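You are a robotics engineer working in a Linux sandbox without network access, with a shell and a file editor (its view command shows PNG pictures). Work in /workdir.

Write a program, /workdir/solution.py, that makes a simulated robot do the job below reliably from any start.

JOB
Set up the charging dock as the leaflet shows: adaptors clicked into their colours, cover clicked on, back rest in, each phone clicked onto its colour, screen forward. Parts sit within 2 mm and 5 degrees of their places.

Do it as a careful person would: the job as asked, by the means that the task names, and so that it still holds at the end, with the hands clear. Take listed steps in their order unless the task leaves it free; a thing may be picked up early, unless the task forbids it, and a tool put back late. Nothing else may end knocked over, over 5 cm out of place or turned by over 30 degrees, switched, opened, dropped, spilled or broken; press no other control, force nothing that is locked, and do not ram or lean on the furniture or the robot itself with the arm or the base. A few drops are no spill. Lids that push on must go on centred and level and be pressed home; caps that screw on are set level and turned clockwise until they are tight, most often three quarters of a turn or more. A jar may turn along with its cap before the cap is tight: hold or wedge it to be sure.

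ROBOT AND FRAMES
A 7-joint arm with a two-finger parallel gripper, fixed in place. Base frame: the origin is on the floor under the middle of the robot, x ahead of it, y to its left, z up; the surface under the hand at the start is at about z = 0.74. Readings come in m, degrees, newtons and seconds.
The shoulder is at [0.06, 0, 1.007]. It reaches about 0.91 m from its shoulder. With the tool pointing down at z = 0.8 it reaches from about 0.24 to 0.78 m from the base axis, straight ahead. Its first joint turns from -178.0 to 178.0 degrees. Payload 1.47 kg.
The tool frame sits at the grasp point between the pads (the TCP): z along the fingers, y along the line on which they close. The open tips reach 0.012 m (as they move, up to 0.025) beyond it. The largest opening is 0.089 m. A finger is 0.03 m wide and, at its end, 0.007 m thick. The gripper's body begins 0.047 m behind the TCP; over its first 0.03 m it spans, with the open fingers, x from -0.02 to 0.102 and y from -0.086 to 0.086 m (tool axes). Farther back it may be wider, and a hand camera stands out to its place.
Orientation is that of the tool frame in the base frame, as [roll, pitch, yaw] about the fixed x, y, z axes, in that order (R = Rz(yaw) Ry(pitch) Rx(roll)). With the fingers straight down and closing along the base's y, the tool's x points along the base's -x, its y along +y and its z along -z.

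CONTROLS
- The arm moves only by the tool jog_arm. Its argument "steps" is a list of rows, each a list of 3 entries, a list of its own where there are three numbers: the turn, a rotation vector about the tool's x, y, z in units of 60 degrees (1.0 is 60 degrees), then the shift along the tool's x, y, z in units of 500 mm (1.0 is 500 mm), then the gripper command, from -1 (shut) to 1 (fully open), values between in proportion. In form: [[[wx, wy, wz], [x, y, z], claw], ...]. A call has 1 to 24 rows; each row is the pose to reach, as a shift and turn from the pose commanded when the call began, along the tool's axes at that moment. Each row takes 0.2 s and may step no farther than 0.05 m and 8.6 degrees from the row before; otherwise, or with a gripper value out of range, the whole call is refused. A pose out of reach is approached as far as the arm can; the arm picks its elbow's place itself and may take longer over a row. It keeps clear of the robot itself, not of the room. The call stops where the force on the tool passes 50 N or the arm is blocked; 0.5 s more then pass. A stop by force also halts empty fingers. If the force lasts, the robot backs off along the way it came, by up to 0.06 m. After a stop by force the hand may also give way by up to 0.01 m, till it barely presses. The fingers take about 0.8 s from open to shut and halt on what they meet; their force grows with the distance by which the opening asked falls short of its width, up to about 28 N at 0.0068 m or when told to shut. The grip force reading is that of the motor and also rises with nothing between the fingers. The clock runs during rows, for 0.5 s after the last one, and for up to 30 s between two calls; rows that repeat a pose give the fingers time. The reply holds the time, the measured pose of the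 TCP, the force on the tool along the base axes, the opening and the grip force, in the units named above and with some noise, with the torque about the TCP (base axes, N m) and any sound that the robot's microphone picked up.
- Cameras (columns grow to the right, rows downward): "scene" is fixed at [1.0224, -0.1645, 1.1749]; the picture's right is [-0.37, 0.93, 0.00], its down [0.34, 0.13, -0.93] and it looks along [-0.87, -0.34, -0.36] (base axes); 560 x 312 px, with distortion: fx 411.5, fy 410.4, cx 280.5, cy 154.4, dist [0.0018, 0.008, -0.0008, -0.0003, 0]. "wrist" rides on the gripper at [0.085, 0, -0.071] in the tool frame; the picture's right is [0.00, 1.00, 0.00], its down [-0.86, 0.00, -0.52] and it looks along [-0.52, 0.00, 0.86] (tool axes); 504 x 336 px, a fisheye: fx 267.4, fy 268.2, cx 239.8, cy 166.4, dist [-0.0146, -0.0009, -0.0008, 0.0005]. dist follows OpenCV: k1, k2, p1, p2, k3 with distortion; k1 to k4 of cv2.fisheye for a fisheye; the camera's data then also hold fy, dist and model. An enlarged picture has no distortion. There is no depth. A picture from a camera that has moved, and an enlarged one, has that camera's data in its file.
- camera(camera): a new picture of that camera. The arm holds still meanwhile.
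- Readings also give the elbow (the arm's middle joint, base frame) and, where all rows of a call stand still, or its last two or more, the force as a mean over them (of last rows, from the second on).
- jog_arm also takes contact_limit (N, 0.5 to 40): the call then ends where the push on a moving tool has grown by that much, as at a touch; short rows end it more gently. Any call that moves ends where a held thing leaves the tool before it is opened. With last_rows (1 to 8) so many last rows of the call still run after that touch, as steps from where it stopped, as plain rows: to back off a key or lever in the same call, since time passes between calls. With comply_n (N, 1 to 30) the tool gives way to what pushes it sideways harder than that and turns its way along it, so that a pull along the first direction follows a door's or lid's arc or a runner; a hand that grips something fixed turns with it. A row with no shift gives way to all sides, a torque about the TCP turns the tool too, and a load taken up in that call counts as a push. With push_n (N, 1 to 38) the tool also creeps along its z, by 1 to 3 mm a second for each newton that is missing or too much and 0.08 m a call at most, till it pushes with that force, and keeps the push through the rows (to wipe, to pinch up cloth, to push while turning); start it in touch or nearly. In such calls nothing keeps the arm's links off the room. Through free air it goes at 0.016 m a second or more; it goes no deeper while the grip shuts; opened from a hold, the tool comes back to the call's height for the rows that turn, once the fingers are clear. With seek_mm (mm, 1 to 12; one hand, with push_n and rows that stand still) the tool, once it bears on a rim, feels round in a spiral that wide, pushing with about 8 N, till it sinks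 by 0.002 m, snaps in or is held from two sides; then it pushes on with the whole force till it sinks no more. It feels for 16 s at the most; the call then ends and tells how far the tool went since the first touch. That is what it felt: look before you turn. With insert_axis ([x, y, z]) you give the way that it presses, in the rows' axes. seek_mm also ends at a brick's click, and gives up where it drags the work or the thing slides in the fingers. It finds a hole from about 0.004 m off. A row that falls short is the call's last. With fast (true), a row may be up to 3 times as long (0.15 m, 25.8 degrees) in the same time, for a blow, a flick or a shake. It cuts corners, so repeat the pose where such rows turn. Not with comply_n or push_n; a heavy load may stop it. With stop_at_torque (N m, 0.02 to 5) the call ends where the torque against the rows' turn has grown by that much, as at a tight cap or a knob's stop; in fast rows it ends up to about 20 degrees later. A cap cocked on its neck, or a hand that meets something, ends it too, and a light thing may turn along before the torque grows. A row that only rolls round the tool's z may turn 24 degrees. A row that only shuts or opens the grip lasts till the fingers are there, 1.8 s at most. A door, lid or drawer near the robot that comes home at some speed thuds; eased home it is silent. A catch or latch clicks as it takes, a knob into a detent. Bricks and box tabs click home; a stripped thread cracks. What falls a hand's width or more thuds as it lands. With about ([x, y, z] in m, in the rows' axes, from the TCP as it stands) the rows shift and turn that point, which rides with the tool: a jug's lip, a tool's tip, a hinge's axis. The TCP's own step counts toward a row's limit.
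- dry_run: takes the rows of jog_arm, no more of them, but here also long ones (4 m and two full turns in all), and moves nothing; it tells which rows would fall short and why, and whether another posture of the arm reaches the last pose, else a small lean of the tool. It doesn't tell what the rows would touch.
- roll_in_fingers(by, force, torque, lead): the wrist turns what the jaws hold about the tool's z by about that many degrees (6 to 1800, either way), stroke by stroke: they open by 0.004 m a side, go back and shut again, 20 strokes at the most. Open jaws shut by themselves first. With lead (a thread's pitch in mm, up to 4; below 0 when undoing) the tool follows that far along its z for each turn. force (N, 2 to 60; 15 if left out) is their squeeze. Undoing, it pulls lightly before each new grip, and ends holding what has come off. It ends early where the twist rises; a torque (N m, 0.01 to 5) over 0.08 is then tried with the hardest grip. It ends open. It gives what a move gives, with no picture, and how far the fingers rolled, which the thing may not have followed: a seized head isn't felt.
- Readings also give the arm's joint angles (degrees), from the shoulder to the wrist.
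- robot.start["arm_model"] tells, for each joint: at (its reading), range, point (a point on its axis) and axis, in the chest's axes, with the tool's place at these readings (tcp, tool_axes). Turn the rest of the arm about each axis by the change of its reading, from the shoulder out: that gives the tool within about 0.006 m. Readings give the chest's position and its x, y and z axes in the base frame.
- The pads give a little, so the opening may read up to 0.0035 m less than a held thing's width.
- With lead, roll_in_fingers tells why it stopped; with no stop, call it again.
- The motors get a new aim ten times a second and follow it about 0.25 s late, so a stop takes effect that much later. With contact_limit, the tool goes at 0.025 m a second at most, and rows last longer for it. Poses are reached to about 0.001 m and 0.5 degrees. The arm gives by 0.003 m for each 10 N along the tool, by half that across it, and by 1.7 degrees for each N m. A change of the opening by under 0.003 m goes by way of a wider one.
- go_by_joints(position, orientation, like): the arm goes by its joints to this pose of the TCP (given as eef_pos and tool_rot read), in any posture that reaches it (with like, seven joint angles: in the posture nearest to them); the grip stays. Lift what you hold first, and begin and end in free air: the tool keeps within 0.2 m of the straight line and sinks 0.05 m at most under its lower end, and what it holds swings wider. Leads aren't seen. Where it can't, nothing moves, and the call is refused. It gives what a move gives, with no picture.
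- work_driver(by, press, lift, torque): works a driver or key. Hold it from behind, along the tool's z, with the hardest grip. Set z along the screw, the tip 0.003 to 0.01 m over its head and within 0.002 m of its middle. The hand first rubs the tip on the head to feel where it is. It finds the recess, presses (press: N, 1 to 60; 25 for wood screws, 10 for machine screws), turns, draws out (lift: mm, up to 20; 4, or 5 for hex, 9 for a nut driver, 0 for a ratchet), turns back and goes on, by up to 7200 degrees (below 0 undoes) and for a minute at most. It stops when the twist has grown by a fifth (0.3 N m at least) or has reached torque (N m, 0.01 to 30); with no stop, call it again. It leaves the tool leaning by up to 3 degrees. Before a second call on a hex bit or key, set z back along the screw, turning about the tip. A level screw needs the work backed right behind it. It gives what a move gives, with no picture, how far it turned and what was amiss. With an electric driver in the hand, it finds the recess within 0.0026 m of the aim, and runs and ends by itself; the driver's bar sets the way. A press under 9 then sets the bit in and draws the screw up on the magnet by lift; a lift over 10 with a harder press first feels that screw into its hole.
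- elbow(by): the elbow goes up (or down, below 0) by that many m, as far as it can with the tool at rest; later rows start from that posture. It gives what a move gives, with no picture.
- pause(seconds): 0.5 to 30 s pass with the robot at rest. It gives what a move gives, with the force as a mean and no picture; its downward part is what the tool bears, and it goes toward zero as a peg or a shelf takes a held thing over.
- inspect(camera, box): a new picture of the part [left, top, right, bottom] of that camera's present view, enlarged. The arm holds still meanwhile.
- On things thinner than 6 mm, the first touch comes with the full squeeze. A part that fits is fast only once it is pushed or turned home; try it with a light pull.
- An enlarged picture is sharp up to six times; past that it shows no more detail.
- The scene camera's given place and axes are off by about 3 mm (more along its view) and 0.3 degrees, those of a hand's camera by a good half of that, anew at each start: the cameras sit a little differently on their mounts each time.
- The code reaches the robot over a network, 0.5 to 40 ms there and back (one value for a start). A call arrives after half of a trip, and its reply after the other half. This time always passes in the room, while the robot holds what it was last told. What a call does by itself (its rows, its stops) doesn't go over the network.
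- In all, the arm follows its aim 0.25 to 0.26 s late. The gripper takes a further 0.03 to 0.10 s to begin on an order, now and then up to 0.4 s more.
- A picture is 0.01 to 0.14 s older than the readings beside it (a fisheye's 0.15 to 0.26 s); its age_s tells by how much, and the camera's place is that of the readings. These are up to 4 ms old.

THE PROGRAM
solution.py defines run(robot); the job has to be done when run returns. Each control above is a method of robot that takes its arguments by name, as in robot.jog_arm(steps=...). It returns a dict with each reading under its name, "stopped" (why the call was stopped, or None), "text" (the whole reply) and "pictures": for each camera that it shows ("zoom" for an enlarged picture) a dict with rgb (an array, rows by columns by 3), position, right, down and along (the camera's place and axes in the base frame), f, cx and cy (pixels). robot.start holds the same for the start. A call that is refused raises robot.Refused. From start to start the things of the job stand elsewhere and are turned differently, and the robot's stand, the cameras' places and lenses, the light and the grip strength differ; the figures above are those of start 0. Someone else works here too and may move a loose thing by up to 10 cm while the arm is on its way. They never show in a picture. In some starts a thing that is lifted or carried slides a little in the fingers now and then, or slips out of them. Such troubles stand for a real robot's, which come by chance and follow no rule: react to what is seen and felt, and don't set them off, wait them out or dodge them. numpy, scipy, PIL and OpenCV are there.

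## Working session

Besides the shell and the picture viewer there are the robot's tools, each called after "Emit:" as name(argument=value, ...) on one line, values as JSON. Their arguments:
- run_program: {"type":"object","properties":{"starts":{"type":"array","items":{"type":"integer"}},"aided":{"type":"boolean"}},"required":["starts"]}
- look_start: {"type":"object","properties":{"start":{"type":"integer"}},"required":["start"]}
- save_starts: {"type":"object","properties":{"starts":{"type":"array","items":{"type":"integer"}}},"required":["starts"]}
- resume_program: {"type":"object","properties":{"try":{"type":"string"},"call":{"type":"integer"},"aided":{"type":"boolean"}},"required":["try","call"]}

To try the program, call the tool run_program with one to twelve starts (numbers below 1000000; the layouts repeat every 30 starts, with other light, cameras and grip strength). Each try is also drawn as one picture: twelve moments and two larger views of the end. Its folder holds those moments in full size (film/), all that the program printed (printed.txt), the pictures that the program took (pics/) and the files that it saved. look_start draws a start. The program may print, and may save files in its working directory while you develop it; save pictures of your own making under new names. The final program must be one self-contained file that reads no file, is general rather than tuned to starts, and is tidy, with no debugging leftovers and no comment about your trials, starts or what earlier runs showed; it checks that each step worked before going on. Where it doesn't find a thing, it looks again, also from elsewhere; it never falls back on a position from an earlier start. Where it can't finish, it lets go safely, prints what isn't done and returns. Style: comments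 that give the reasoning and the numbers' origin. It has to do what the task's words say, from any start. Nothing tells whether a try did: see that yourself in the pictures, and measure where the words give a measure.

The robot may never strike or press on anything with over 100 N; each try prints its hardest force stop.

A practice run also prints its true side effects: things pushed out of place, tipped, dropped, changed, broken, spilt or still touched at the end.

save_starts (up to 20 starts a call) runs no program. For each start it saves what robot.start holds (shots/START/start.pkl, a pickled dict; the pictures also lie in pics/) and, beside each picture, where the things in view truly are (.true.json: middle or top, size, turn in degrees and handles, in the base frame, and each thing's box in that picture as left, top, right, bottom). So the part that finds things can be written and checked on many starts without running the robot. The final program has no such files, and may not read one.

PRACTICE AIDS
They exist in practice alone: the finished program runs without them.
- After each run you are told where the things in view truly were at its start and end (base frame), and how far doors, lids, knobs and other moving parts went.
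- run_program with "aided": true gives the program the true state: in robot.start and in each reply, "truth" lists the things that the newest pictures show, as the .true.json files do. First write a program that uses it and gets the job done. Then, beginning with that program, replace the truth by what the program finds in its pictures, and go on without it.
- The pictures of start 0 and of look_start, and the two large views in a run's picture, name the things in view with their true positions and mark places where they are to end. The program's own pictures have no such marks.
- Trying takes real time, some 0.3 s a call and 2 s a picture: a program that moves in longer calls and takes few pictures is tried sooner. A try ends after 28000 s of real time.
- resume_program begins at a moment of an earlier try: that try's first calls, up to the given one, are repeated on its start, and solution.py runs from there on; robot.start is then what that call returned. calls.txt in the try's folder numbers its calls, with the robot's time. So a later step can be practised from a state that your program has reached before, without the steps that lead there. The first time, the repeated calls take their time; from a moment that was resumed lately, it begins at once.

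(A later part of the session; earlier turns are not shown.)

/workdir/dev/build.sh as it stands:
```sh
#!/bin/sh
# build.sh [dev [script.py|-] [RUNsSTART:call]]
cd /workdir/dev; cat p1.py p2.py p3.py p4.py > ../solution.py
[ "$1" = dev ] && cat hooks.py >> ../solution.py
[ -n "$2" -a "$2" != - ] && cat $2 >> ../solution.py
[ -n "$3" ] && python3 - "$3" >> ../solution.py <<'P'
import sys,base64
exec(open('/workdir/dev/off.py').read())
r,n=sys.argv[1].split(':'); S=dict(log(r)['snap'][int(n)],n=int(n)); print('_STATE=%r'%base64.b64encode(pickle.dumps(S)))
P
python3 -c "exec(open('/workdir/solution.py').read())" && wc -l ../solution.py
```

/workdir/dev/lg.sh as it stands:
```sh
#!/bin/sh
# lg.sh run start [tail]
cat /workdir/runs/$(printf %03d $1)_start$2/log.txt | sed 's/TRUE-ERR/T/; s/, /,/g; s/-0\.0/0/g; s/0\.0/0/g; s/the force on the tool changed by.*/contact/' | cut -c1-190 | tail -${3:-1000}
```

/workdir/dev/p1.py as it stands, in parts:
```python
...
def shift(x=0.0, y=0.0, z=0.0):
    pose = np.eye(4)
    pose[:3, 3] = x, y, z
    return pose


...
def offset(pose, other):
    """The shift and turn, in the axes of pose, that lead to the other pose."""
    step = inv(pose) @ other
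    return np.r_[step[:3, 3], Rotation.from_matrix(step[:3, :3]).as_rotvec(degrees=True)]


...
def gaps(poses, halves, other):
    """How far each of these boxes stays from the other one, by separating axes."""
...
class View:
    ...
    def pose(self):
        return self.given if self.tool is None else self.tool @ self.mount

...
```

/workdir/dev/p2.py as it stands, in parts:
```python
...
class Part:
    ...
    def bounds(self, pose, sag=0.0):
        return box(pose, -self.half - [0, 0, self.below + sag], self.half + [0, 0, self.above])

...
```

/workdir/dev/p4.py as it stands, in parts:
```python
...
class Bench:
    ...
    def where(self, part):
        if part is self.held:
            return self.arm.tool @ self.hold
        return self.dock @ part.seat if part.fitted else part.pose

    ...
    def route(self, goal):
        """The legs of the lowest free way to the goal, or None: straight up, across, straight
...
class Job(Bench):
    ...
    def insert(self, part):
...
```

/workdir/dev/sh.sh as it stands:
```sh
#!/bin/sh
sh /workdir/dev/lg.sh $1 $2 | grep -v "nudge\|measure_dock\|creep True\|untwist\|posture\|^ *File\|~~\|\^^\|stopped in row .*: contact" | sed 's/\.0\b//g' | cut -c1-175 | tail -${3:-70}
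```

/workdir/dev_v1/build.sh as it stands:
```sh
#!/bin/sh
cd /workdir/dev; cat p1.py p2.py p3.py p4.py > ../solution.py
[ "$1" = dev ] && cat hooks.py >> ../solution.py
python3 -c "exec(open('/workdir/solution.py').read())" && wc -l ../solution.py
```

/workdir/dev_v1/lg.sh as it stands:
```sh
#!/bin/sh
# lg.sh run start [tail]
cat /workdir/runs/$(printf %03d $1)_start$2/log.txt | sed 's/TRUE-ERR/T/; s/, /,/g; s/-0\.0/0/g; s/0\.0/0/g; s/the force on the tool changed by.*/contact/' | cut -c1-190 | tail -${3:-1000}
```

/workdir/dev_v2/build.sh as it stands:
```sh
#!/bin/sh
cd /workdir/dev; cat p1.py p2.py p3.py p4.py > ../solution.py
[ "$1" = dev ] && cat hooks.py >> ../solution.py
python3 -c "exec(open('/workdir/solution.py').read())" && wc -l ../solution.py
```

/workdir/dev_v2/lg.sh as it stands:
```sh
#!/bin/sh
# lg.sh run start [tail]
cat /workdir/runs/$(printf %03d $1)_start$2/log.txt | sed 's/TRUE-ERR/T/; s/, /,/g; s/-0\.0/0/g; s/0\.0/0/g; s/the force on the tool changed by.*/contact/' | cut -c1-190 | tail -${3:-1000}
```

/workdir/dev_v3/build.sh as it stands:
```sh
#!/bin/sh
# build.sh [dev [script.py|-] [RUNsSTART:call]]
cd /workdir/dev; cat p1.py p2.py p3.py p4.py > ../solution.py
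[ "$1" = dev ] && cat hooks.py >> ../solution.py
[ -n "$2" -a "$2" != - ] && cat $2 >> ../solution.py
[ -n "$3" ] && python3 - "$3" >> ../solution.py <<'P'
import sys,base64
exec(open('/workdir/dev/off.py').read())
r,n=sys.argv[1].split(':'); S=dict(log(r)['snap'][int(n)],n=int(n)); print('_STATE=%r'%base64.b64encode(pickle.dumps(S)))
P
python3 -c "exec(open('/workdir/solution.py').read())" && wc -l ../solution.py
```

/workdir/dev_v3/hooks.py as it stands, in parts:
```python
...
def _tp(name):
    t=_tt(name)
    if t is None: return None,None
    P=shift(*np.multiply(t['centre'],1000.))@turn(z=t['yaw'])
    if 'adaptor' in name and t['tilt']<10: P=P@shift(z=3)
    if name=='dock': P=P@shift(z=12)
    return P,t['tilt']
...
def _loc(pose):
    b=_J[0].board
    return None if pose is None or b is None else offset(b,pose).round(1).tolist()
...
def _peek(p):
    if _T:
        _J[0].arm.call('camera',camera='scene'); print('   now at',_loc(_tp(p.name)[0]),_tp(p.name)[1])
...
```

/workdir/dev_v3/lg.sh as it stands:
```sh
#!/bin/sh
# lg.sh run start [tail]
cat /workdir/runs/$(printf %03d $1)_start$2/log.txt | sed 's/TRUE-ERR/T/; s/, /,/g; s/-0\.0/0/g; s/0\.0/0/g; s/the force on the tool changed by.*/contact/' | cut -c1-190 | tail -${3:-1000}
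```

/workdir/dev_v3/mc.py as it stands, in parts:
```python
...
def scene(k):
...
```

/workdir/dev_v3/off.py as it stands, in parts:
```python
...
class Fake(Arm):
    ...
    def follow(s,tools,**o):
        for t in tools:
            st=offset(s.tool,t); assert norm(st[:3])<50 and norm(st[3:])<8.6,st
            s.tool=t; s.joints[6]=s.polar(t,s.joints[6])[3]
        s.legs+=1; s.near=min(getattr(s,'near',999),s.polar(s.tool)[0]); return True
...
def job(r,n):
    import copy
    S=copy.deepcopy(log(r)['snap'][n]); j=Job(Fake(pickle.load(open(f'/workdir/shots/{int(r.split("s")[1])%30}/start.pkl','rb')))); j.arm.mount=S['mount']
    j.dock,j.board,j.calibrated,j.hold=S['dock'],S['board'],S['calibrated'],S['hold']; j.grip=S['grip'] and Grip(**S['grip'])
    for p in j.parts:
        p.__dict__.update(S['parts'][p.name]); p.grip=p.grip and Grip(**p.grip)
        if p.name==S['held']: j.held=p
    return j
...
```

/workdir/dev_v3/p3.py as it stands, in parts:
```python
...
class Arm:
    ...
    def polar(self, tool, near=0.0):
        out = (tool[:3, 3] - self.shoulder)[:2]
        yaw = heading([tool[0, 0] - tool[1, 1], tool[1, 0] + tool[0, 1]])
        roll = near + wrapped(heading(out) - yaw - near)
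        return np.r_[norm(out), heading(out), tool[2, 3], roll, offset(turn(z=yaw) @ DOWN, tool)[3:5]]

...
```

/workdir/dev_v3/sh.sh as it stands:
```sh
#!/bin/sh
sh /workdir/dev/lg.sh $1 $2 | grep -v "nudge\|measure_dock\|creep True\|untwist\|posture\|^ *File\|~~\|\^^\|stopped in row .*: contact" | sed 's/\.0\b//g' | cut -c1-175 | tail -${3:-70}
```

Emit:
run_program(starts=[1,2,3,4,5,6,7,8,9], aided=true)

```text
start 1: the program ran to its end; ended at 496 s after 442 calls; force stops 0; side effects: none; picture: runs/045_start1/film.png
truly, at the start (base frame, m): white back rest middle [0.3, -0.646, 0.784], turned -180.0 degrees; red adaptor middle [0.515, -0.598, 0.766], turned -180.0 degrees; green adaptor middle [0.515, -0.478, 0.766], turned 180.0 degrees; blue adaptor middle [0.515, -0.538, 0.766], turned -180.0 degrees; dark dock cover middle [0.34, -0.372, 0.752], turned -165.0 degrees; red cased phone middle [0.031, -0.616, 0.812], turned -180.0 degrees; green cased phone middle [0.105, -0.46, 0.812], turned -180.0 degrees; blue cased phone middle [0.068, -0.538, 0.812], turned -180.0 degrees; white charging dock middle [0.3, -0.548, 0.76], turned -180.0 degrees; grey work board middle [0.3, -0.538, 0.755], turned -180.0 degrees
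truly, at the end (base frame, m): white back rest middle [0.3, -0.557, 0.81], turned 180.0 degrees; dark dock cover middle [0.3, -0.546, 0.779], turned 180.0 degrees; red cased phone middle [0.378, -0.548, 0.847], turned 180.0 degrees; green cased phone middle [0.3, -0.548, 0.847], turned -180.0 degrees; blue cased phone middle [0.222, -0.548, 0.847], turned 180.0 degrees; white charging dock middle [0.3, -0.548, 0.76], turned 180.0 degrees; grey work board middle [0.3, -0.538, 0.755], turned -180.0 degrees; dock leaflet middle [0.31, -0.807, 0.873], turned 178.0 degrees
FAULT dock belief
green adaptor, attempt 1: the dock was not where it had been
SLIP blue adaptor from [-215.2, -9.7] hand at [-170.3, -62.2, 37.2] call 144
   now at [-202.1, -24.1, 8.5, -0.0, -0.0, 0.0] 0
blue adaptor, attempt 1: the arm was stopped on its way
FAULT cover belief
dark cover, attempt 1: it is not where it was
FAULT dock belief
green phone, attempt 1: the dock was not where it had been
slide green phone [0.0, -0.0, -3.0, 0.0, -0.0, -0.0] TRUE-ERR [0.7, 0.1, 0.5, 0.1, 0.0, 0.1] tilt 0
lean 1.3
calls 442 real 754

start 2: the program ran to its end; ended at 454 s after 411 calls; force stops 0; side effects: none; picture: runs/045_start2/film.png
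truly, at the start (base frame, m): white back rest middle [0.2, -0.646, 0.784], turned 180.0 degrees; red adaptor middle [0.415, -0.598, 0.766], turned 180.0 degrees; green adaptor middle [0.415, -0.478, 0.766], turned 180.0 degrees; blue adaptor middle [0.415, -0.538, 0.766], turned 180.0 degrees; dark dock cover middle [0.188, -0.376, 0.752], turned -11.0 degrees; red cased phone middle [-0.069, -0.616, 0.812], turned 180.0 degrees; green cased phone middle [0.005, -0.46, 0.812], turned 180.0 degrees; blue cased phone middle [-0.032, -0.538, 0.812], turned 180.0 degrees
truly, at the end (base frame, m): white back rest middle [0.2, -0.556, 0.81], turned -180.0 degrees; dark dock cover middle [0.2, -0.546, 0.779], turned -180.0 degrees; red cased phone middle [0.278, -0.548, 0.847], turned -180.0 degrees; green cased phone middle [0.2, -0.548, 0.847], turned -180.0 degrees; blue cased phone middle [0.122, -0.548, 0.847], turned -180.0 degrees; white charging dock middle [0.2, -0.548, 0.76], turned -180.0 degrees; grey work board middle [0.2, -0.538, 0.755], turned 180.0 degrees; dock leaflet middle [0.124, -0.801, 0.873], turned -176.0 degrees
FAULT hold
red adaptor, attempt 1: it did not go home
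FAULT hold
FAULT hold
FAULT hold
green phone, attempt 1: it did not go home
lean 4.4
white back rest, attempt 1: it leant back
lean 0.5
calls 411 real 696

start 3: the program ran to its end; ended at 434 s after 402 calls; force stops 0; side effects: none; picture: runs/045_start3/film.png
truly, at the start (base frame, m): white back rest middle [0.696, 0.15, 0.784], turned -90.0 degrees; red adaptor middle [0.648, 0.365, 0.766], turned -90.0 degrees; green adaptor middle [0.528, 0.365, 0.766], turned -90.0 degrees; blue adaptor middle [0.588, 0.365, 0.766], turned -90.0 degrees; dark dock cover middle [0.415, 0.087, 0.753], turned 149.0 degrees; red cased phone middle [0.666, -0.119, 0.812], turned -90.0 degrees; green cased phone middle [0.51, -0.045, 0.812], turned -90.0 degrees; blue cased phone middle [0.588, -0.082, 0.812], turned -90.0 degrees
truly, at the end (base frame, m): white back rest middle [0.607, 0.15, 0.81], turned -91.0 degrees; dark dock cover middle [0.597, 0.151, 0.779], turned -91.0 degrees; red cased phone middle [0.599, 0.229, 0.847], turned -90.0 degrees; green cased phone middle [0.599, 0.151, 0.847], turned -91.0 degrees; blue cased phone middle [0.599, 0.073, 0.847], turned -91.0 degrees; white charging dock middle [0.599, 0.151, 0.76], turned -90.0 degrees; grey work board middle [0.588, 0.15, 0.755], turned -90.0 degrees; dock leaflet middle [0.851, 0.085, 0.873], turned -90.0 degrees
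FAULT pulled red adaptor snap
   now at [-79.1, 1.1, 7.1, -0.0, 0.0, 0.0] 0
slide blue phone [0.0, 0.0, -5.8, 0.0, 0.0, 0.0] TRUE-ERR [-1.0, -0.2, 0.4, -0.6, 0.1, -0.4] tilt 1
FAULT pulled blue phone pop
   now at [76.9, 0.3, 75.1, -0.0, 0.0, -1.0] 0
lean 1.0
calls 402 real 639

start 4: the program ran to its end; ended at 431 s after 396 calls; force stops 0; side effects: none; picture: runs/045_start4/film.png
truly, at the start (base frame, m): white back rest middle [0.696, 0.25, 0.784], turned -90.0 degrees; red adaptor middle [0.648, 0.465, 0.766], turned -90.0 degrees; green adaptor middle [0.528, 0.465, 0.766], turned -90.0 degrees; blue adaptor middle [0.588, 0.465, 0.766], turned -90.0 degrees; dark dock cover middle [0.403, 0.283, 0.752], turned 136.0 degrees; red cased phone middle [0.666, -0.019, 0.812], turned -90.0 degrees; green cased phone middle [0.51, 0.055, 0.812], turned -90.0 degrees; blue cased phone middle [0.588, 0.018, 0.812], turned -90.0 degrees; white charging dock middle [0.598, 0.25, 0.76], turned -90.0 degrees; grey work board middle [0.588, 0.25, 0.755], turned -90.0 degrees
truly, at the end (base frame, m): white back rest middle [0.606, 0.25, 0.81], turned -90.0 degrees; dark dock cover middle [0.596, 0.25, 0.779], turned -90.0 degrees; red cased phone middle [0.598, 0.328, 0.847], turned -90.0 degrees; green cased phone middle [0.598, 0.25, 0.847], turned -90.0 degrees; blue cased phone middle [0.598, 0.172, 0.847], turned -90.0 degrees; white charging dock middle [0.598, 0.25, 0.76], turned -90.0 degrees; grey work board middle [0.588, 0.25, 0.755], turned -90.0 degrees; dock leaflet middle [0.859, 0.263, 0.873], turned -93.0 degrees
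DROP white back rest (0, 50, 72) (0, 0, 0) call 215
   now at [-2.8, 51.0, 12.0, -0.0, -0.0, -0.0] 0
white back rest, attempt 1: dropped
lean 1.2
calls 396 real 661

start 5: the program ran to its end; ended at 1273 s after 1030 calls; force stops 0; side effects: none; picture: runs/045_start5/film.png
truly, at the start (base frame, m): white back rest middle [0.696, 0.05, 0.784], turned -90.0 degrees; red adaptor middle [0.648, 0.265, 0.766], turned -90.0 degrees; green adaptor middle [0.528, 0.265, 0.766], turned -90.0 degrees; blue adaptor middle [0.588, 0.265, 0.766], turned -90.0 degrees; dark dock cover middle [0.588, 0.348, 0.755], turned -167.0 degrees; red cased phone middle [0.666, -0.219, 0.812], turned -90.0 degrees; green cased phone middle [0.51, -0.145, 0.812], turned -90.0 degrees; blue cased phone middle [0.588, -0.182, 0.812], turned -90.0 degrees; white charging dock middle [0.598, 0.05, 0.76], turned -90.0 degrees; grey work board middle [0.588, 0.05, 0.755], turned -90.0 degrees
truly, at the end (base frame, m): white back rest middle [0.606, 0.05, 0.81], turned -90.0 degrees; dark dock cover middle [0.596, 0.05, 0.779], turned -90.0 degrees; red cased phone middle [0.666, -0.219, 0.812], turned -90.0 degrees; green cased phone middle [0.51, -0.145, 0.812], turned -90.0 degrees; blue cased phone middle [0.588, -0.182, 0.812], turned -90.0 degrees; white charging dock middle [0.598, 0.05, 0.76], turned -90.0 degrees; grey work board middle [0.588, 0.05, 0.755], turned -90.0 degrees; dock leaflet middle [0.853, 0.096, 0.873], turned -93.0 degrees
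white back rest, attempt 7: it is not to be seen
white back rest, attempt 8: it is not to be seen
white back rest, attempt 9: it is not to be seen
white back rest, attempt 10: it is not to be seen
white back rest, attempt 11: it is not to be seen
white back rest, attempt 12: it is not to be seen
white back rest, attempt 13: it is not to be seen
white back rest, attempt 14: it is not to be seen
white back rest, attempt 15: it is not to be seen
Gave up. white back rest: no success in 15 attempts
Not fitted: white back rest, blue phone, green phone, red phone
calls 1030 real 1558

start 6: the program ran to its end; ended at 1111 s after 884 calls; force stops 0; side effects: none; picture: runs/045_start6/film.png
truly, at the start (base frame, m): white back rest middle [0.746, 0.15, 0.784], turned -90.0 degrees; red adaptor middle [0.698, 0.365, 0.766], turned -90.0 degrees; green adaptor middle [0.578, 0.365, 0.766], turned -90.0 degrees; blue adaptor middle [0.638, 0.365, 0.766], turned -90.0 degrees; dark dock cover middle [0.462, 0.109, 0.752], turned -124.0 degrees; red cased phone middle [0.716, -0.119, 0.812], turned -90.0 degrees; green cased phone middle [0.56, -0.045, 0.812], turned -90.0 degrees; blue cased phone middle [0.638, -0.082, 0.812], turned -90.0 degrees; white charging dock middle [0.648, 0.15, 0.76], turned -90.0 degrees; grey work board middle [0.638, 0.15, 0.755], turned -90.0 degrees
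truly, at the end (base frame, m): white back rest middle [0.59, 0.17, 0.811], turned -101.0 degrees; red adaptor middle [0.594, 0.249, 0.777], turned -101.0 degrees; dark dock cover middle [0.577, 0.173, 0.78], turned -101.0 degrees; red cased phone middle [0.513, 0.218, 0.765], turned -11.0 degrees; green cased phone middle [0.572, 0.177, 0.827], turned -101.0 degrees; blue cased phone middle [0.564, 0.096, 0.848], turned -104.0 degrees; white charging dock middle [0.579, 0.172, 0.76], turned -101.0 degrees; grey work board middle [0.569, 0.174, 0.755], turned -101.0 degrees; dock leaflet middle [0.917, 0.115, 0.873], turned -88.0 degrees
red phone, attempt 7: the fingers met something
red phone, attempt 8: the fingers met something
red phone, attempt 9: the fingers met something
red phone, attempt 10: the fingers met something
red phone, attempt 11: the fingers met something
red phone, attempt 12: the fingers met something
red phone, attempt 13: the fingers met something
red phone, attempt 14: the fingers met something
red phone, attempt 15: the fingers met something
Gave up. red phone: no success in 15 attempts
Not fitted: red phone
calls 884 real 1437

start 7: the program ran to its end; ended at 463 s after 423 calls; force stops 0; side effects: none; picture: runs/045_start7/film.png
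truly, at the start (base frame, m): white back rest middle [0.25, -0.646, 0.784], turned 180.0 degrees; red adaptor middle [0.465, -0.598, 0.766], turned 180.0 degrees; green adaptor middle [0.465, -0.478, 0.766], turned 180.0 degrees; blue adaptor middle [0.465, -0.538, 0.766], turned 180.0 degrees; dark dock cover middle [0.176, -0.346, 0.752], turned 109.0 degrees; red cased phone middle [-0.019, -0.616, 0.812], turned 180.0 degrees; green cased phone middle [0.055, -0.46, 0.812], turned 180.0 degrees; blue cased phone middle [0.018, -0.538, 0.812], turned 180.0 degrees; white charging dock middle [0.25, -0.548, 0.76], turned 180.0 degrees; grey work board middle [0.25, -0.538, 0.755], turned 180.0 degrees
truly, at the end (base frame, m): white back rest middle [0.249, -0.556, 0.81], turned 180.0 degrees; dark dock cover middle [0.25, -0.546, 0.779], turned 180.0 degrees; red cased phone middle [0.328, -0.548, 0.847], turned 180.0 degrees; green cased phone middle [0.25, -0.548, 0.847], turned -180.0 degrees; blue cased phone middle [0.172, -0.548, 0.847], turned 180.0 degrees; white charging dock middle [0.25, -0.548, 0.76], turned -180.0 degrees; grey work board middle [0.25, -0.538, 0.755], turned -180.0 degrees; dock leaflet middle [0.266, -0.801, 0.873], turned -177.0 degrees
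slide white back rest [-0.0, -0.0, -11.1, 0.0, 0.0, 0.0] TRUE-ERR [-0.6, 0.1, -7.2, -0.2, -0.2, 0.2] tilt 3
DROP green phone (100, -70, 90) (0, 0, 0) call 285
   now at [100.2, -70.8, 36.4, -0.0, -0.0, 3.1] 0
green phone, attempt 1: dropped
green phone, attempt 2: the fingers met something
lean 0.9
calls 423 real 673

start 8: the program ran to its end; ended at 445 s after 401 calls; force stops 0; side effects: none; picture: runs/045_start8/film.png
truly, at the start (base frame, m): white back rest middle [0.2, -0.646, 0.784], turned 180.0 degrees; red adaptor middle [0.415, -0.598, 0.766], turned -180.0 degrees; green adaptor middle [0.415, -0.478, 0.766], turned 180.0 degrees; blue adaptor middle [0.415, -0.538, 0.766], turned -180.0 degrees; dark dock cover middle [0.002, -0.407, 0.755], turned -3.0 degrees; red cased phone middle [-0.069, -0.616, 0.812], turned -180.0 degrees; green cased phone middle [0.005, -0.46, 0.812], turned -180.0 degrees; blue cased phone middle [-0.032, -0.538, 0.812], turned -180.0 degrees; white charging dock middle [0.2, -0.548, 0.76], turned 180.0 degrees; grey work board middle [0.2, -0.538, 0.755], turned 180.0 degrees
truly, at the end (base frame, m): white back rest middle [0.201, -0.556, 0.81], turned -180.0 degrees; dark dock cover middle [0.2, -0.546, 0.779], turned -180.0 degrees; red cased phone middle [0.278, -0.548, 0.847], turned -180.0 degrees; green cased phone middle [0.2, -0.548, 0.847], turned -180.0 degrees; blue cased phone middle [0.122, -0.548, 0.847], turned -180.0 degrees; white charging dock middle [0.2, -0.548, 0.76], turned 180.0 degrees; grey work board middle [0.2, -0.538, 0.755], turned 180.0 degrees; dock leaflet middle [0.167, -0.803, 0.873], turned -178.0 degrees
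DROP red phone (-78, -12, 100) (0, 0, 0) call 331
   now at [-76.1, -11.7, 75.1, -0.0, 0.0, -0.1] 0
red phone, attempt 1: dropped
lean -0.1
calls 401 real 637

start 9: the program ran to its end; ended at 426 s after 396 calls; force stops 0; side effects: none; picture: runs/045_start9/film.png
truly, at the start (base frame, m): white back rest middle [0.696, 0.25, 0.784], turned -90.0 degrees; red adaptor middle [0.648, 0.465, 0.766], turned -90.0 degrees; green adaptor middle [0.528, 0.465, 0.766], turned -90.0 degrees; blue adaptor middle [0.588, 0.465, 0.766], turned -90.0 degrees; dark dock cover middle [0.414, 0.253, 0.753], turned -172.0 degrees; red cased phone middle [0.666, -0.019, 0.812], turned -90.0 degrees; green cased phone middle [0.51, 0.055, 0.812], turned -90.0 degrees; blue cased phone middle [0.588, 0.018, 0.812], turned -90.0 degrees
truly, at the end (base frame, m): white back rest middle [0.606, 0.251, 0.81], turned -90.0 degrees; dark dock cover middle [0.596, 0.25, 0.779], turned -90.0 degrees; red cased phone middle [0.598, 0.328, 0.847], turned -90.0 degrees; green cased phone middle [0.598, 0.25, 0.847], turned -90.0 degrees; blue cased phone middle [0.598, 0.172, 0.847], turned -90.0 degrees; white charging dock middle [0.598, 0.25, 0.76], turned -90.0 degrees; grey work board middle [0.588, 0.25, 0.755], turned -90.0 degrees; dock leaflet middle [0.856, 0.314, 0.873], turned -94.0 degrees
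DROP blue phone (160, -30, 90) (8, 0, 0) call 248
   now at [160.2, -25.7, 37.2, 0.0, -0.0, -0.0] 2
blue phone, attempt 1: dropped
lean 0.2
calls 396 real 619
```

```bash
cd /workdir; sh dev/sh.sh 45 6 400 | sed -n '/DROP blue/,$p' | grep -v "^  \[.*measure" | head -48; echo; sh dev/sh.sh 45 5 400 | sed -n '/DROP white/,$p' | head -8
```

```text
DROP blue phone (78,-12,100) (0,0,0) call 253
   now at [78.1,-12.2,75.5,0,0,-0.3] 0
blue phone,attempt 1: dropped
[282] LOCATED blue phone views [262,268,275,282] [78.2,-12.2,75.4,0,0,0.4] shares [0.99,0.99,0.99,0.99] T [0,0,-0.1,0,0,0.7] tilt 0 1s
[282] PICK blue phone [78.2,-12.2,75.4,0,0,0.4] tips [0,0,19] w 10.6 26.6 polar [580,7,891,-84,0,0]
[296] PLACE blue phone w 10.7
  [301] hold blue phone [84,77,33,0,0,0,0,0,0,0,0,0,0,0] best [0.1,0.1,0.1,0.1,0.1,0.2] used [0,0,0,0,0,0] T [0.1,-0.5,-0.6,-0.2,0,0.2] tilt 0
    [310] heard: snap
[316] PICK green phone [196.4,-87.7,40,0,0,-0.2] tips [0,0,19] w 10.6 26.6 polar [503,-5,856,-95,0,0]
[329] PLACE green phone w 10.7
  [337] hold green phone [85,87,36,0,0,0,0,0,0,0,0,0,0,0] best [-0.1,-0.1,0,0,0.3,0.1] used [0,0,0,0,0,0] T [0.2,-0.3,-1,-0.3,0,0.1] tilt 0
[354] PICK red phone [269.1,67.5,40.1,0,0,0] tips [0,0,19] w 10.6 26.6 polar [667,-10,856,-101,0,0]
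[366] PLACE red phone w 10.7
    [370] heard: pop
    [372] heard: pop,pop stopped in row 13: the held thing left the tool; the commanded pose is now the measured one
SLIP red phone from [269.5,66.9] hand at [-67.1,-42.2,107.5] call 372
   now at [-68.5,-134.5,-6.5,0,0,78.7] 90
red phone,attempt 1: the arm was stopped on its way
[402] LOCATED red phone views [382,389,396,402] [-68.5,-134.3,-7,-58.6,-72.4,43.5] shares [0.79,0.79,0.79,0.79] T [0,0.2,-0.4] tilt 90 vs 90 2s
[402] PICK red phone [-68.5,-134.3,-7,-58.6,-72.4,43.5] tips [0,3,-1] w 59.2 75.2 polar [503,27,779,-46,-24,-28] goal [-55,-120,37,0,0,-66.7] [511,25,818,92,0,6
    [409] creep False [-1,-4.1,9.8] [0,0.2,0]
red phone,attempt 2: the fingers met something
[436] LOCATED red phone views [416,422,429,436] [-68.7,-134.7,-6.8,-58.3,-72.5,43.1] shares [0.83,0.83,0.83,0.83] T [-0.2,-0.2,-0.2] tilt 90 vs 90 1s
[436] PICK red phone [-68.7,-134.7,-6.8,-58.3,-72.5,43.1] tips [0,3,-1] w 59.2 75.2 polar [503,27,779,-46,-25,-28] goal [-55,-120,37,0,0,-66.7] [511,25,818,92,0,6
    [445] creep False [-1.6,-1.9,6.7] [-0.3,-0.1,0.2]
red phone,attempt 3: the fingers met something
[471] LOCATED red phone views [452,458,465,471] [-68.8,-134.5,-6.9,-58.5,-72.2,43.8] shares [0.86,0.86,0.86,0.86] T [-0.3,-0.1,-0.3] tilt 90 vs 90 1s
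[471] PICK red phone [-68.8,-134.5,-6.9,-58.5,-72.2,43.8] tips [0,3,-2] w 59.2 75.2 polar [503,27,779,-46,-24,-28] goal [-55,-120,37,0,0,-66.7] [511,25,818,92,0,6
    [481] creep False [-1.7,-1.8,6.2] [-0.4,0.1,-0.2]
red phone,attempt 4: the fingers met something
[507] LOCATED red phone views [488,494,501,507] [-68.7,-134.6,-6.6,-58.3,-72.4,43.6] shares [0.85,0.85,0.85,0.85] T [-0.2,-0.1,0] tilt 90 vs 90 1s
[507] PICK red phone [-68.7,-134.6,-6.6,-58.3,-72.4,43.6] tips [0,3,-2] w 59.2 75.2 polar [503,27,780,-46,-24,-28] goal [-55,-120,37,0,0,-66.7] [511,25,818,92,0,60]
    [519] creep False [-1.1,-2,5.8] [0.2,0,0]
red phone,attempt 5: the fingers met something
[546] LOCATED red phone views [526,532,539,546] [-68.8,-134.6,-6.7,-58.5,-72.6,43.3] shares [0.83,0.83,0.83,0.83] T [-0.3,-0.2,-0.1] tilt 90 vs 90 1s
[546] PICK red phone [-68.8,-134.6,-6.7,-58.5,-72.6,43.3] tips [0,3,-1] w 59.2 75.2 polar [503,27,779,-46,-24,-28] goal [-55,-120,37,0,0,-66.7] [511,25,818,92,0,6
    [555] creep False [-0.9,-2.3,6.1] [0.2,-0.1,0]
red phone,attempt 6: the fingers met something
[581] LOCATED red phone views [562,568,575,581] [-68.8,-134.6,-6.6,-58,-72.5,43.1] shares [0.82,0.82,0.82,0.82] T [-0.3,-0.1,0] tilt 90 vs 90 1s
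[581] PICK red phone [-68.8,-134.6,-6.6,-58,-72.5,43.1] tips [0,3,-2] w 59.2 75.2 polar [503,27,779,-46,-25,-28] goal [-55,-120,37,0,0,-66.7] [511,25,818,92,0,6
    [591] creep False [-0.5,-2.9,6.4] [0,-0.1,-0.1]
red phone,attempt 7: the fingers met something
[617] LOCATED red phone views [598,604,611,617] [-68.6,-134.6,-6.7,-58.2,-72.5,43.3] shares [0.89,0.89,0.89,0.89] T [-0.1,-0.1,-0.1] tilt 90 vs 90 1s
[617] PICK red phone [-68.6,-134.6,-6.7,-58.2,-72.5,43.3] tips [0,3,-1] w 59.2 75.2 polar [503,27,779,-46,-25,-28] goal [-55,-120,37,0,0,-66.7] [511,25,818,92,0,6
    [626] creep False [-0.6,-3.2,6.3] [0,0.1,0]
red phone,attempt 8: the fingers met something
[653] LOCATED red phone views [633,639,646,653] [-68.8,-134.6,-6.7,-58.3,-72.4,43.4] shares [0.89,0.89,0.89,0.89] T [-0.2,-0.1,-0.1] tilt 90 vs 90 1s
[653] PICK red phone [-68.8,-134.6,-6.7,-58.3,-72.4,43.4] tips [0,3,-1] w 59.2 75.2 polar [503,27,779,-46,-24,-28] goal [-55,-120,37,0,0,-66.7] [511,25,818,92,0,6

DROP white back rest (0,8,72) (0,0,0) call 231
   now at [0.2,8.2,38.3,0,0,0] 0
white back rest,attempt 1: dropped
[256] LOCATED white back rest views [238,243,249,256] None shares [04,04,04,04]  1s
[256] LOCATED white back rest views [238,243,249] None shares [04,04,04,04]  0s
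[256] LOCATED white back rest views [238,243,256] None shares [03,03,03,03]  0s
[256] LOCATED white back rest views [238,249,256] None shares [04,04,04,04]  0s
[256] LOCATED white back rest views [243,249,256] None shares [05,05,05,05]  0s
```

View /workdir/runs/045_start6/film.png

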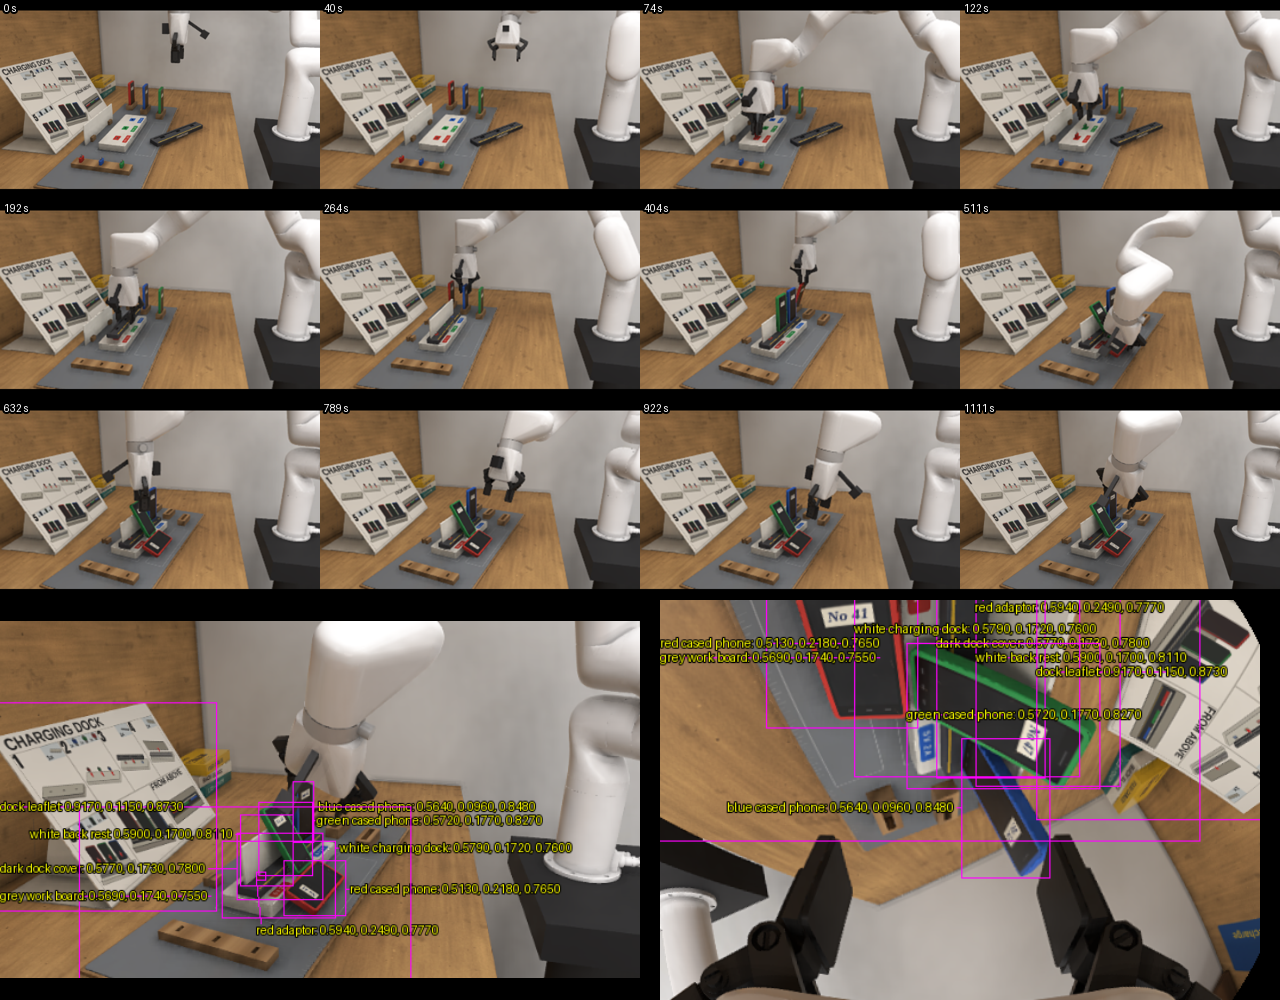

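```bash
cd /workdir && sh dev/lg.sh 45 6 | sed -n '/^\[354\]/,/^SLIP/p' | cut -c1-170; sed -n '364,373p' runs/045_start6/calls.txt; cat > dev/t7.py <<'E'
exec(open('/workdir/dev/off.py').read())
j=job('45s6',366); p=j.held; a=j.arm
a.tool=p.pose@inv(j.hold); a.opening=10.7; a.joints[6]=a.polar(a.tool)[3]
legs=j.route(j.dock@shift(*p.stage)@p.seat@inv(j.hold))
for leg in legs:
    print('leg',len(leg))
    for t in leg[::3]: print('  ',offset(j.board,t@j.hold).round(0), [round(min(gaps(p.bounds(t@j.hold)[0][None],p.half[None],q.bounds(j.where(q)))),0) for q in (*j.phones[:2],j.back_rest)])
E
python3 dev/t7.py
```

```text
[354] PICK red phone [269.1,67.5,40.1,0,0,0] tips [0,0,19.0] w 10.6 26.6 polar [667.0,-10,856.0,-101.0,0,0]
  [359] measure red phone share 0.91 d [0.4,-0.6,0,0,0,0] T [0,0.1,-0.4,0,0,0.3] tilt 0
    [365] creep True [0.2,0.3,0.4] [-0.2,-0.1,0.1]
[366] PLACE red phone w 10.7
    [370] heard: pop
    [371] untwist [-4.4,0.7,26.1,123.6,-0.6,55.7,-68.4] -> [-4.4,0.8,26.1,123.6,-0.6,55.7,-68.5]
    [372] heard: pop,pop stopped in row 13: the held thing left the tool; the commanded pose is now the measured one
SLIP red phone from [269.5,66.9] hand at [-67.1,-42.2,107.5] call 372
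364 396.8 s jog_arm
365 397.5 s jog_arm
366 398.7 s jog_arm
367 400.2 s jog_arm
368 403.6 s jog_arm
369 406.5 s jog_arm
370 409.4 s jog_arm
371 410.6 s go_by_joints
372 413.7 s jog_arm
373 413.7 s camera
leg 4
   [269.  67.  51.  -0.  -0.  -0.] [132.0, 210.0, 130.0]
   [269.  67.  85.  -0.  -0.  -0.] [132.0, 210.0, 130.0]
leg 14
   [267.  56.  85.  -0.  -0.  -0.] [130.0, 208.0, 128.0]
   [261.  22.  85.  -0.  -0.  -0.] [124.0, 202.0, 121.0]
   [255. -12.  85.  -0.  -0.  -0.] [117.0, 195.0, 115.0]
   [248. -45.  85.  -0.  -0.  -0.] [111.0, 189.0, 109.0]
   [242. -79.  85.  -0.  -0.  -0.] [105.0, 183.0, 102.0]
leg 24
   [228. -90.  86.  -0.  -0.  -0.] [91.0, 169.0, 91.0]
   [193. -92.  89.  -0.  -0.  -0.] [81.0, 133.0, 93.0]
   [158. -96.  91.  -0.  -0.  -0.] [85.0, 99.0, 97.0]
   [ 124. -102.   94.   -0.   -0.   -0.] [92.0, 92.0, 103.0]
   [  91. -111.   97.   -0.   -0.   -0.] [100.0, 100.0, 112.0]
   [  59. -122.  100.   -0.   -0.   -0.] [111.0, 111.0, 123.0]
   [  28. -135.  102.   -0.   -0.   -0.] [124.0, 124.0, 136.0]
   [  -1. -150.  105.   -0.   -0.   -0.] [139.0, 139.0, 151.0]
leg 14
   [ -24. -151.  107.   -0.    0.   -0.] [140.0, 140.0, 151.0]
   [ -36. -119.  107.   -0.    0.   -0.] [108.0, 108.0, 119.0]
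   [-49. -87. 107.  -0.   0.  -0.] [76.0, 76.0, 87.0]
   [-61. -55. 107.  -0.   0.  -0.] [80.0, 44.0, 55.0]
   [-74. -23. 107.  -0.   0.  -0.] [93.0, 15.0, 24.0]
leg 1
   [-78. -12.  97.  -0.   0.  -0.] [97.0, 19.0, 13.0]
```

```bash
cd /workdir && cp dev/script.py dev/script_fault.py; grep -H "not where it\|not where" runs/0*/log.txt runs/01*/printed.txt | sed 's/runs.//; s/.log.txt//' | grep -v 045_start1 | cut -c1-110; cat > solution.py <<'E'
def run(robot):
    r=robot.camera(camera='scene')
    for t in r.get('truth') or []: print(t['name'],t['centre'],t['yaw'],t['tilt'])
    print(robot.pause(seconds=0.5)['eef_pos'])
E
```

```text
020_start25:dark cover: it is not where it was
020_start4:dark cover: it is not where it was
```

Emit:
resume_program(try="045_start6", call=370, aided=true)

```text
start 6: the program ran to its end; ended at 410 s after 2 calls; force stops 0; side effects: dock red phone is still touched; picture: runs/046_start6/film.png
truly, at the start (base frame, m): white back rest middle [0.746, 0.15, 0.784], turned -90.0 degrees; red adaptor middle [0.698, 0.365, 0.766], turned -90.0 degrees; green adaptor middle [0.578, 0.365, 0.766], turned -90.0 degrees; blue adaptor middle [0.638, 0.365, 0.766], turned -90.0 degrees; dark dock cover middle [0.462, 0.109, 0.752], turned -124.0 degrees; red cased phone middle [0.716, -0.119, 0.812], turned -90.0 degrees; green cased phone middle [0.56, -0.045, 0.812], turned -90.0 degrees; blue cased phone middle [0.638, -0.082, 0.812], turned -90.0 degrees; white charging dock middle [0.648, 0.15, 0.76], turned -90.0 degrees; grey work board middle [0.638, 0.15, 0.755], turned -90.0 degrees
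truly, at the end (base frame, m): white back rest middle [0.589, 0.17, 0.81], turned -101.0 degrees; red adaptor middle [0.594, 0.249, 0.777], turned -101.0 degrees; dark dock cover middle [0.577, 0.173, 0.779], turned -101.0 degrees; red cased phone middle [0.492, 0.128, 0.848], turned -91.0 degrees; green cased phone middle [0.579, 0.172, 0.847], turned -101.0 degrees; blue cased phone middle [0.564, 0.096, 0.848], turned -100.0 degrees; white charging dock middle [0.579, 0.172, 0.76], turned -101.0 degrees; grey work board middle [0.569, 0.174, 0.755], turned -101.0 degrees; dock leaflet middle [0.917, 0.115, 0.873], turned -88.0 degrees
white back rest [0.589, 0.17, 0.81] -101.0 4
red adaptor [0.594, 0.249, 0.777] -101.0 0
green adaptor [0.579, 0.172, 0.776] -100.0 1
blue adaptor [0.564, 0.095, 0.776] -101.0 0
dark dock cover [0.577, 0.173, 0.779] -101.0 0
red cased phone [0.492, 0.129, 0.848] -91.0 40
green cased phone [0.579, 0.172, 0.847] -101.0 0
blue cased phone [0.564, 0.096, 0.848] -100.0 0
white charging dock [0.579, 0.172, 0.76] -101.0 0
grey work board [0.569, 0.174, 0.755] -101.0 0
dock leaflet [0.917, 0.115, 0.873] -88.0 0
[0.4869, 0.1688, 0.9236]
```

```bash
cd /workdir && ls runs/046_start6/film runs/045_start6/film; python3 -c "
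import cv2,glob,sys
sys.path.insert(0,'dev')
f=sorted(glob.glob('runs/046_start6/pics/*scene.png'))[-1]; cv2.imwrite('dev/a.png',cv2.resize(cv2.imread(f)[40:280,80:480],None,fx=2.2,fy=2.2,interpolation=cv2.INTER_CUBIC))"
```

```text
runs/045_start6/film:
00_0s.png
01_40s.png
02_74s.png
03_122s.png
04_192s.png
05_264s.png
06_404s.png
07_511s.png
08_632s.png
09_789s.png
10_922s.png
11_1111s.png

runs/046_start6/film:
00_0s.png
01_23s.png
02_45s.png
03_68s.png
04_90s.png
05_115s.png
06_153s.png
07_192s.png
08_237s.png
09_293s.png
10_361s.png
11_410s.png
```

View /workdir/dev/a.png

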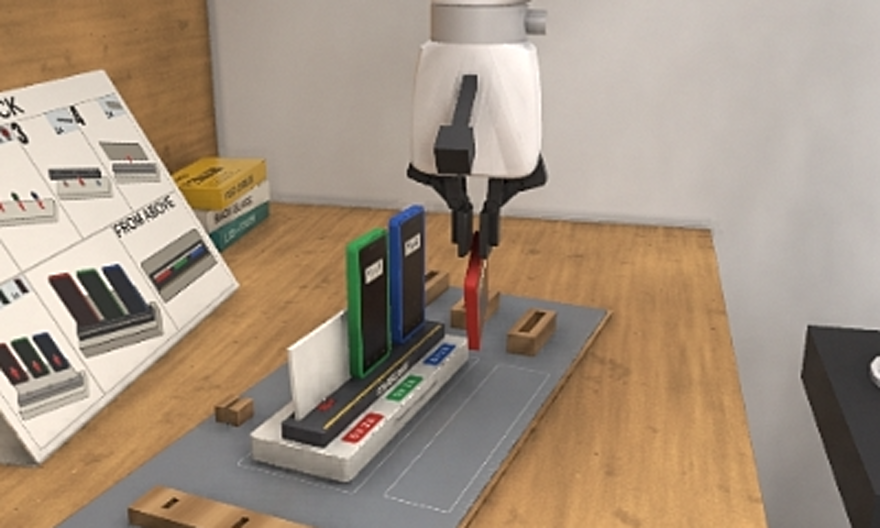

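Emit:
resume_program(try="045_start6", call=369, aided=true)

```text
start 6: the program ran to its end; ended at 408 s after 2 calls; force stops 0; side effects: dock red phone is still touched; picture: runs/047_start6/film.png
truly, at the start (base frame, m): white back rest middle [0.746, 0.15, 0.784], turned -90.0 degrees; red adaptor middle [0.698, 0.365, 0.766], turned -90.0 degrees; green adaptor middle [0.578, 0.365, 0.766], turned -90.0 degrees; blue adaptor middle [0.638, 0.365, 0.766], turned -90.0 degrees; dark dock cover middle [0.462, 0.109, 0.752], turned -124.0 degrees; red cased phone middle [0.716, -0.119, 0.812], turned -90.0 degrees; green cased phone middle [0.56, -0.045, 0.812], turned -90.0 degrees; blue cased phone middle [0.638, -0.082, 0.812], turned -90.0 degrees; white charging dock middle [0.648, 0.15, 0.76], turned -90.0 degrees; grey work board middle [0.638, 0.15, 0.755], turned -90.0 degrees
truly, at the end (base frame, m): white back rest middle [0.587, 0.17, 0.81], turned -101.0 degrees; red adaptor middle [0.594, 0.249, 0.777], turned -101.0 degrees; dark dock cover middle [0.577, 0.173, 0.779], turned -101.0 degrees; red cased phone middle [0.54, 0.015, 0.835], turned -90.0 degrees; green cased phone middle [0.579, 0.172, 0.847], turned -101.0 degrees; blue cased phone middle [0.564, 0.096, 0.847], turned -101.0 degrees; white charging dock middle [0.579, 0.172, 0.76], turned -101.0 degrees; grey work board middle [0.569, 0.174, 0.755], turned -101.0 degrees; dock leaflet middle [0.917, 0.115, 0.873], turned -88.0 degrees
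white back rest [0.587, 0.17, 0.81] -101.0 0
red adaptor [0.594, 0.249, 0.777] -101.0 0
green adaptor [0.579, 0.172, 0.776] -100.0 1
blue adaptor [0.564, 0.095, 0.776] -101.0 0
dark dock cover [0.577, 0.173, 0.779] -101.0 0
red cased phone [0.54, 0.015, 0.835] -90.0 35
green cased phone [0.579, 0.172, 0.847] -101.0 0
blue cased phone [0.564, 0.096, 0.847] -101.0 0
white charging dock [0.579, 0.172, 0.76] -101.0 0
grey work board [0.569, 0.174, 0.755] -101.0 0
dock leaflet [0.917, 0.115, 0.873] -88.0 0
[0.5334, 0.0503, 0.9128]
```

```bash
cd /workdir && cat > dev/script.py <<'E'
def _SCRIPT(j):
    a=j.arm; p=j.held; _peek(p); print('believed',_loc(j.where(p)),'F',a.force)
    legs=j.route(j.dock@shift(*p.stage)@p.seat@inv(j.hold))
    for leg in legs[:2]:
      if len(leg)>3:
        for t in np.array_split(leg,5):
            a.follow(t); print('believed',_loc(j.where(p))[:3],'F',(j.board[:3,:3].T@a.force).round(1),a.reply['wrist_torque']); _peek(p); print('dock',_loc(_tp('dock')[0]))
E
sh dev/build.sh dev script.py 45s6:367
```

```text
1640 ../solution.py
```

Emit:
resume_program(try="045_start6", call=367, aided=true)

```text
start 6: the program ran to its end; ended at 411 s after 21 calls; force stops 0; side effects: none; picture: runs/048_start6/film.png
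truly, at the start (base frame, m): white back rest middle [0.746, 0.15, 0.784], turned -90.0 degrees; red adaptor middle [0.698, 0.365, 0.766], turned -90.0 degrees; green adaptor middle [0.578, 0.365, 0.766], turned -90.0 degrees; blue adaptor middle [0.638, 0.365, 0.766], turned -90.0 degrees; dark dock cover middle [0.462, 0.109, 0.752], turned -124.0 degrees; red cased phone middle [0.716, -0.119, 0.812], turned -90.0 degrees; green cased phone middle [0.56, -0.045, 0.812], turned -90.0 degrees; blue cased phone middle [0.638, -0.082, 0.812], turned -90.0 degrees; white charging dock middle [0.648, 0.15, 0.76], turned -90.0 degrees; grey work board middle [0.638, 0.15, 0.755], turned -90.0 degrees
truly, at the end (base frame, m): white back rest middle [0.56, 0.282, 0.81], turned -101.0 degrees; red adaptor middle [0.567, 0.361, 0.777], turned -101.0 degrees; dark dock cover middle [0.55, 0.284, 0.779], turned -101.0 degrees; red cased phone middle [0.562, -0.001, 0.817], turned -101.0 degrees; green cased phone middle [0.552, 0.284, 0.847], turned -101.0 degrees; blue cased phone middle [0.537, 0.208, 0.847], turned -101.0 degrees; white charging dock middle [0.552, 0.284, 0.76], turned -101.0 degrees; grey work board middle [0.542, 0.286, 0.755], turned -101.0 degrees; dock leaflet middle [0.917, 0.115, 0.873], turned -88.0 degrees
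   now at [129.7, -90.5, 56.5, -0.0, 0.0, -12.3] 15
believed [114.7, -102.8, 101.4] F [ 0.5  0.3 -0.5] [0.0, 0.02, -0.01]
   now at [129.7, -90.5, 56.5, -0.0, 0.0, -12.3] 15
dock [-134.3, -95.1, 0.5, -0.0, 0.0, -11.3]
SLIP red phone from [269.5, 66.9] hand at [114.2, -102.5, 101.9] call 385
   now at [150.7, -86.6, 45.5, -0.0, 0.0, -11.3] 11
believed [114.2, -102.5, 101.9] F [ 0.1  0.4 -0.2] [-0.01, 0.01, -0.01]
   now at [150.7, -86.6, 45.5, -0.0, 0.0, -11.3] 11
dock [-134.3, -95.1, 0.5, -0.0, 0.0, -11.3]
Traceback (most recent call last):
<run_path>.Setback: the robot refused a move (row 1 steps farther than a row can; nothing moved)
calls 388 real 461
```

```bash
cd /workdir && sh dev/lg.sh 48 6 | head -24
```

```text
   now at [267.5,66.8,52.5,0,0,-0.3] 0
believed [268.8,66.8,85.0,-0.2,0.3,-0.1] F [ 0.1  0.  -0.2]
believed [267.3,36.2,84.5] F [ 4.8  7.7 -4.1] [02,-0.41,01]
   now at [267.4,50.8,52.5,0,0,-0.3] 15
dock [0.2,-0.8,0.5,0,0,-0.3]
believed [259.2,-1.9,84.8] F [ 7.5  6.3 -4.5] [02,-0.55,-0.92]
   now at [261.2,13.8,52.5,0,0,-4.3] 16
dock [-7.9,-20.8,0.5,0,0,-4.3]
believed [250.5,-34.0,84.4] F [ 7.6  6.5 -7. ] [-0.17,04,-0.84]
   now at [253.1,-17.1,52.5,0,0,-6.3] 17
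dock [-17.0,-38.7,0.5,0,0,-6.3]
believed [242.8,-69.8,84.6] F [ 4.8  4.9 -7.7] [-0.13,08,-0.73]
   now at [246.9,-53.1,51.5,0,0,-9.3] 17
dock [-24.1,-58.7,0.5,0,0,-9.3]
believed [240.1,-90.4,85.1] F [ 4.8  4.6 -8.8] [07,-0.14,-0.81]
   now at [243.8,-73.1,51.5,0,0,-11.3] 17
dock [-27.2,-71.7,0.5,0,0,-11.3]
    [380] heard: pop
believed [186.5,-97.7,88.2] F [ 12.7   2.9 -11.9] [-0.2,03,-0.85]
   now at [190.7,-85.8,52.5,0,0,-11.3] 12
dock [-80.3,-86.4,0.5,0,0,-12.3]
    [382] stopped in row 5: the held thing left the tool; the commanded pose is now the measured one
SLIP red phone from [269.5,66.9] hand at [114.7,-102.8,101.4] call 382
   now at [129.7,-90.5,56.5,0,0,-12.3] 15
```

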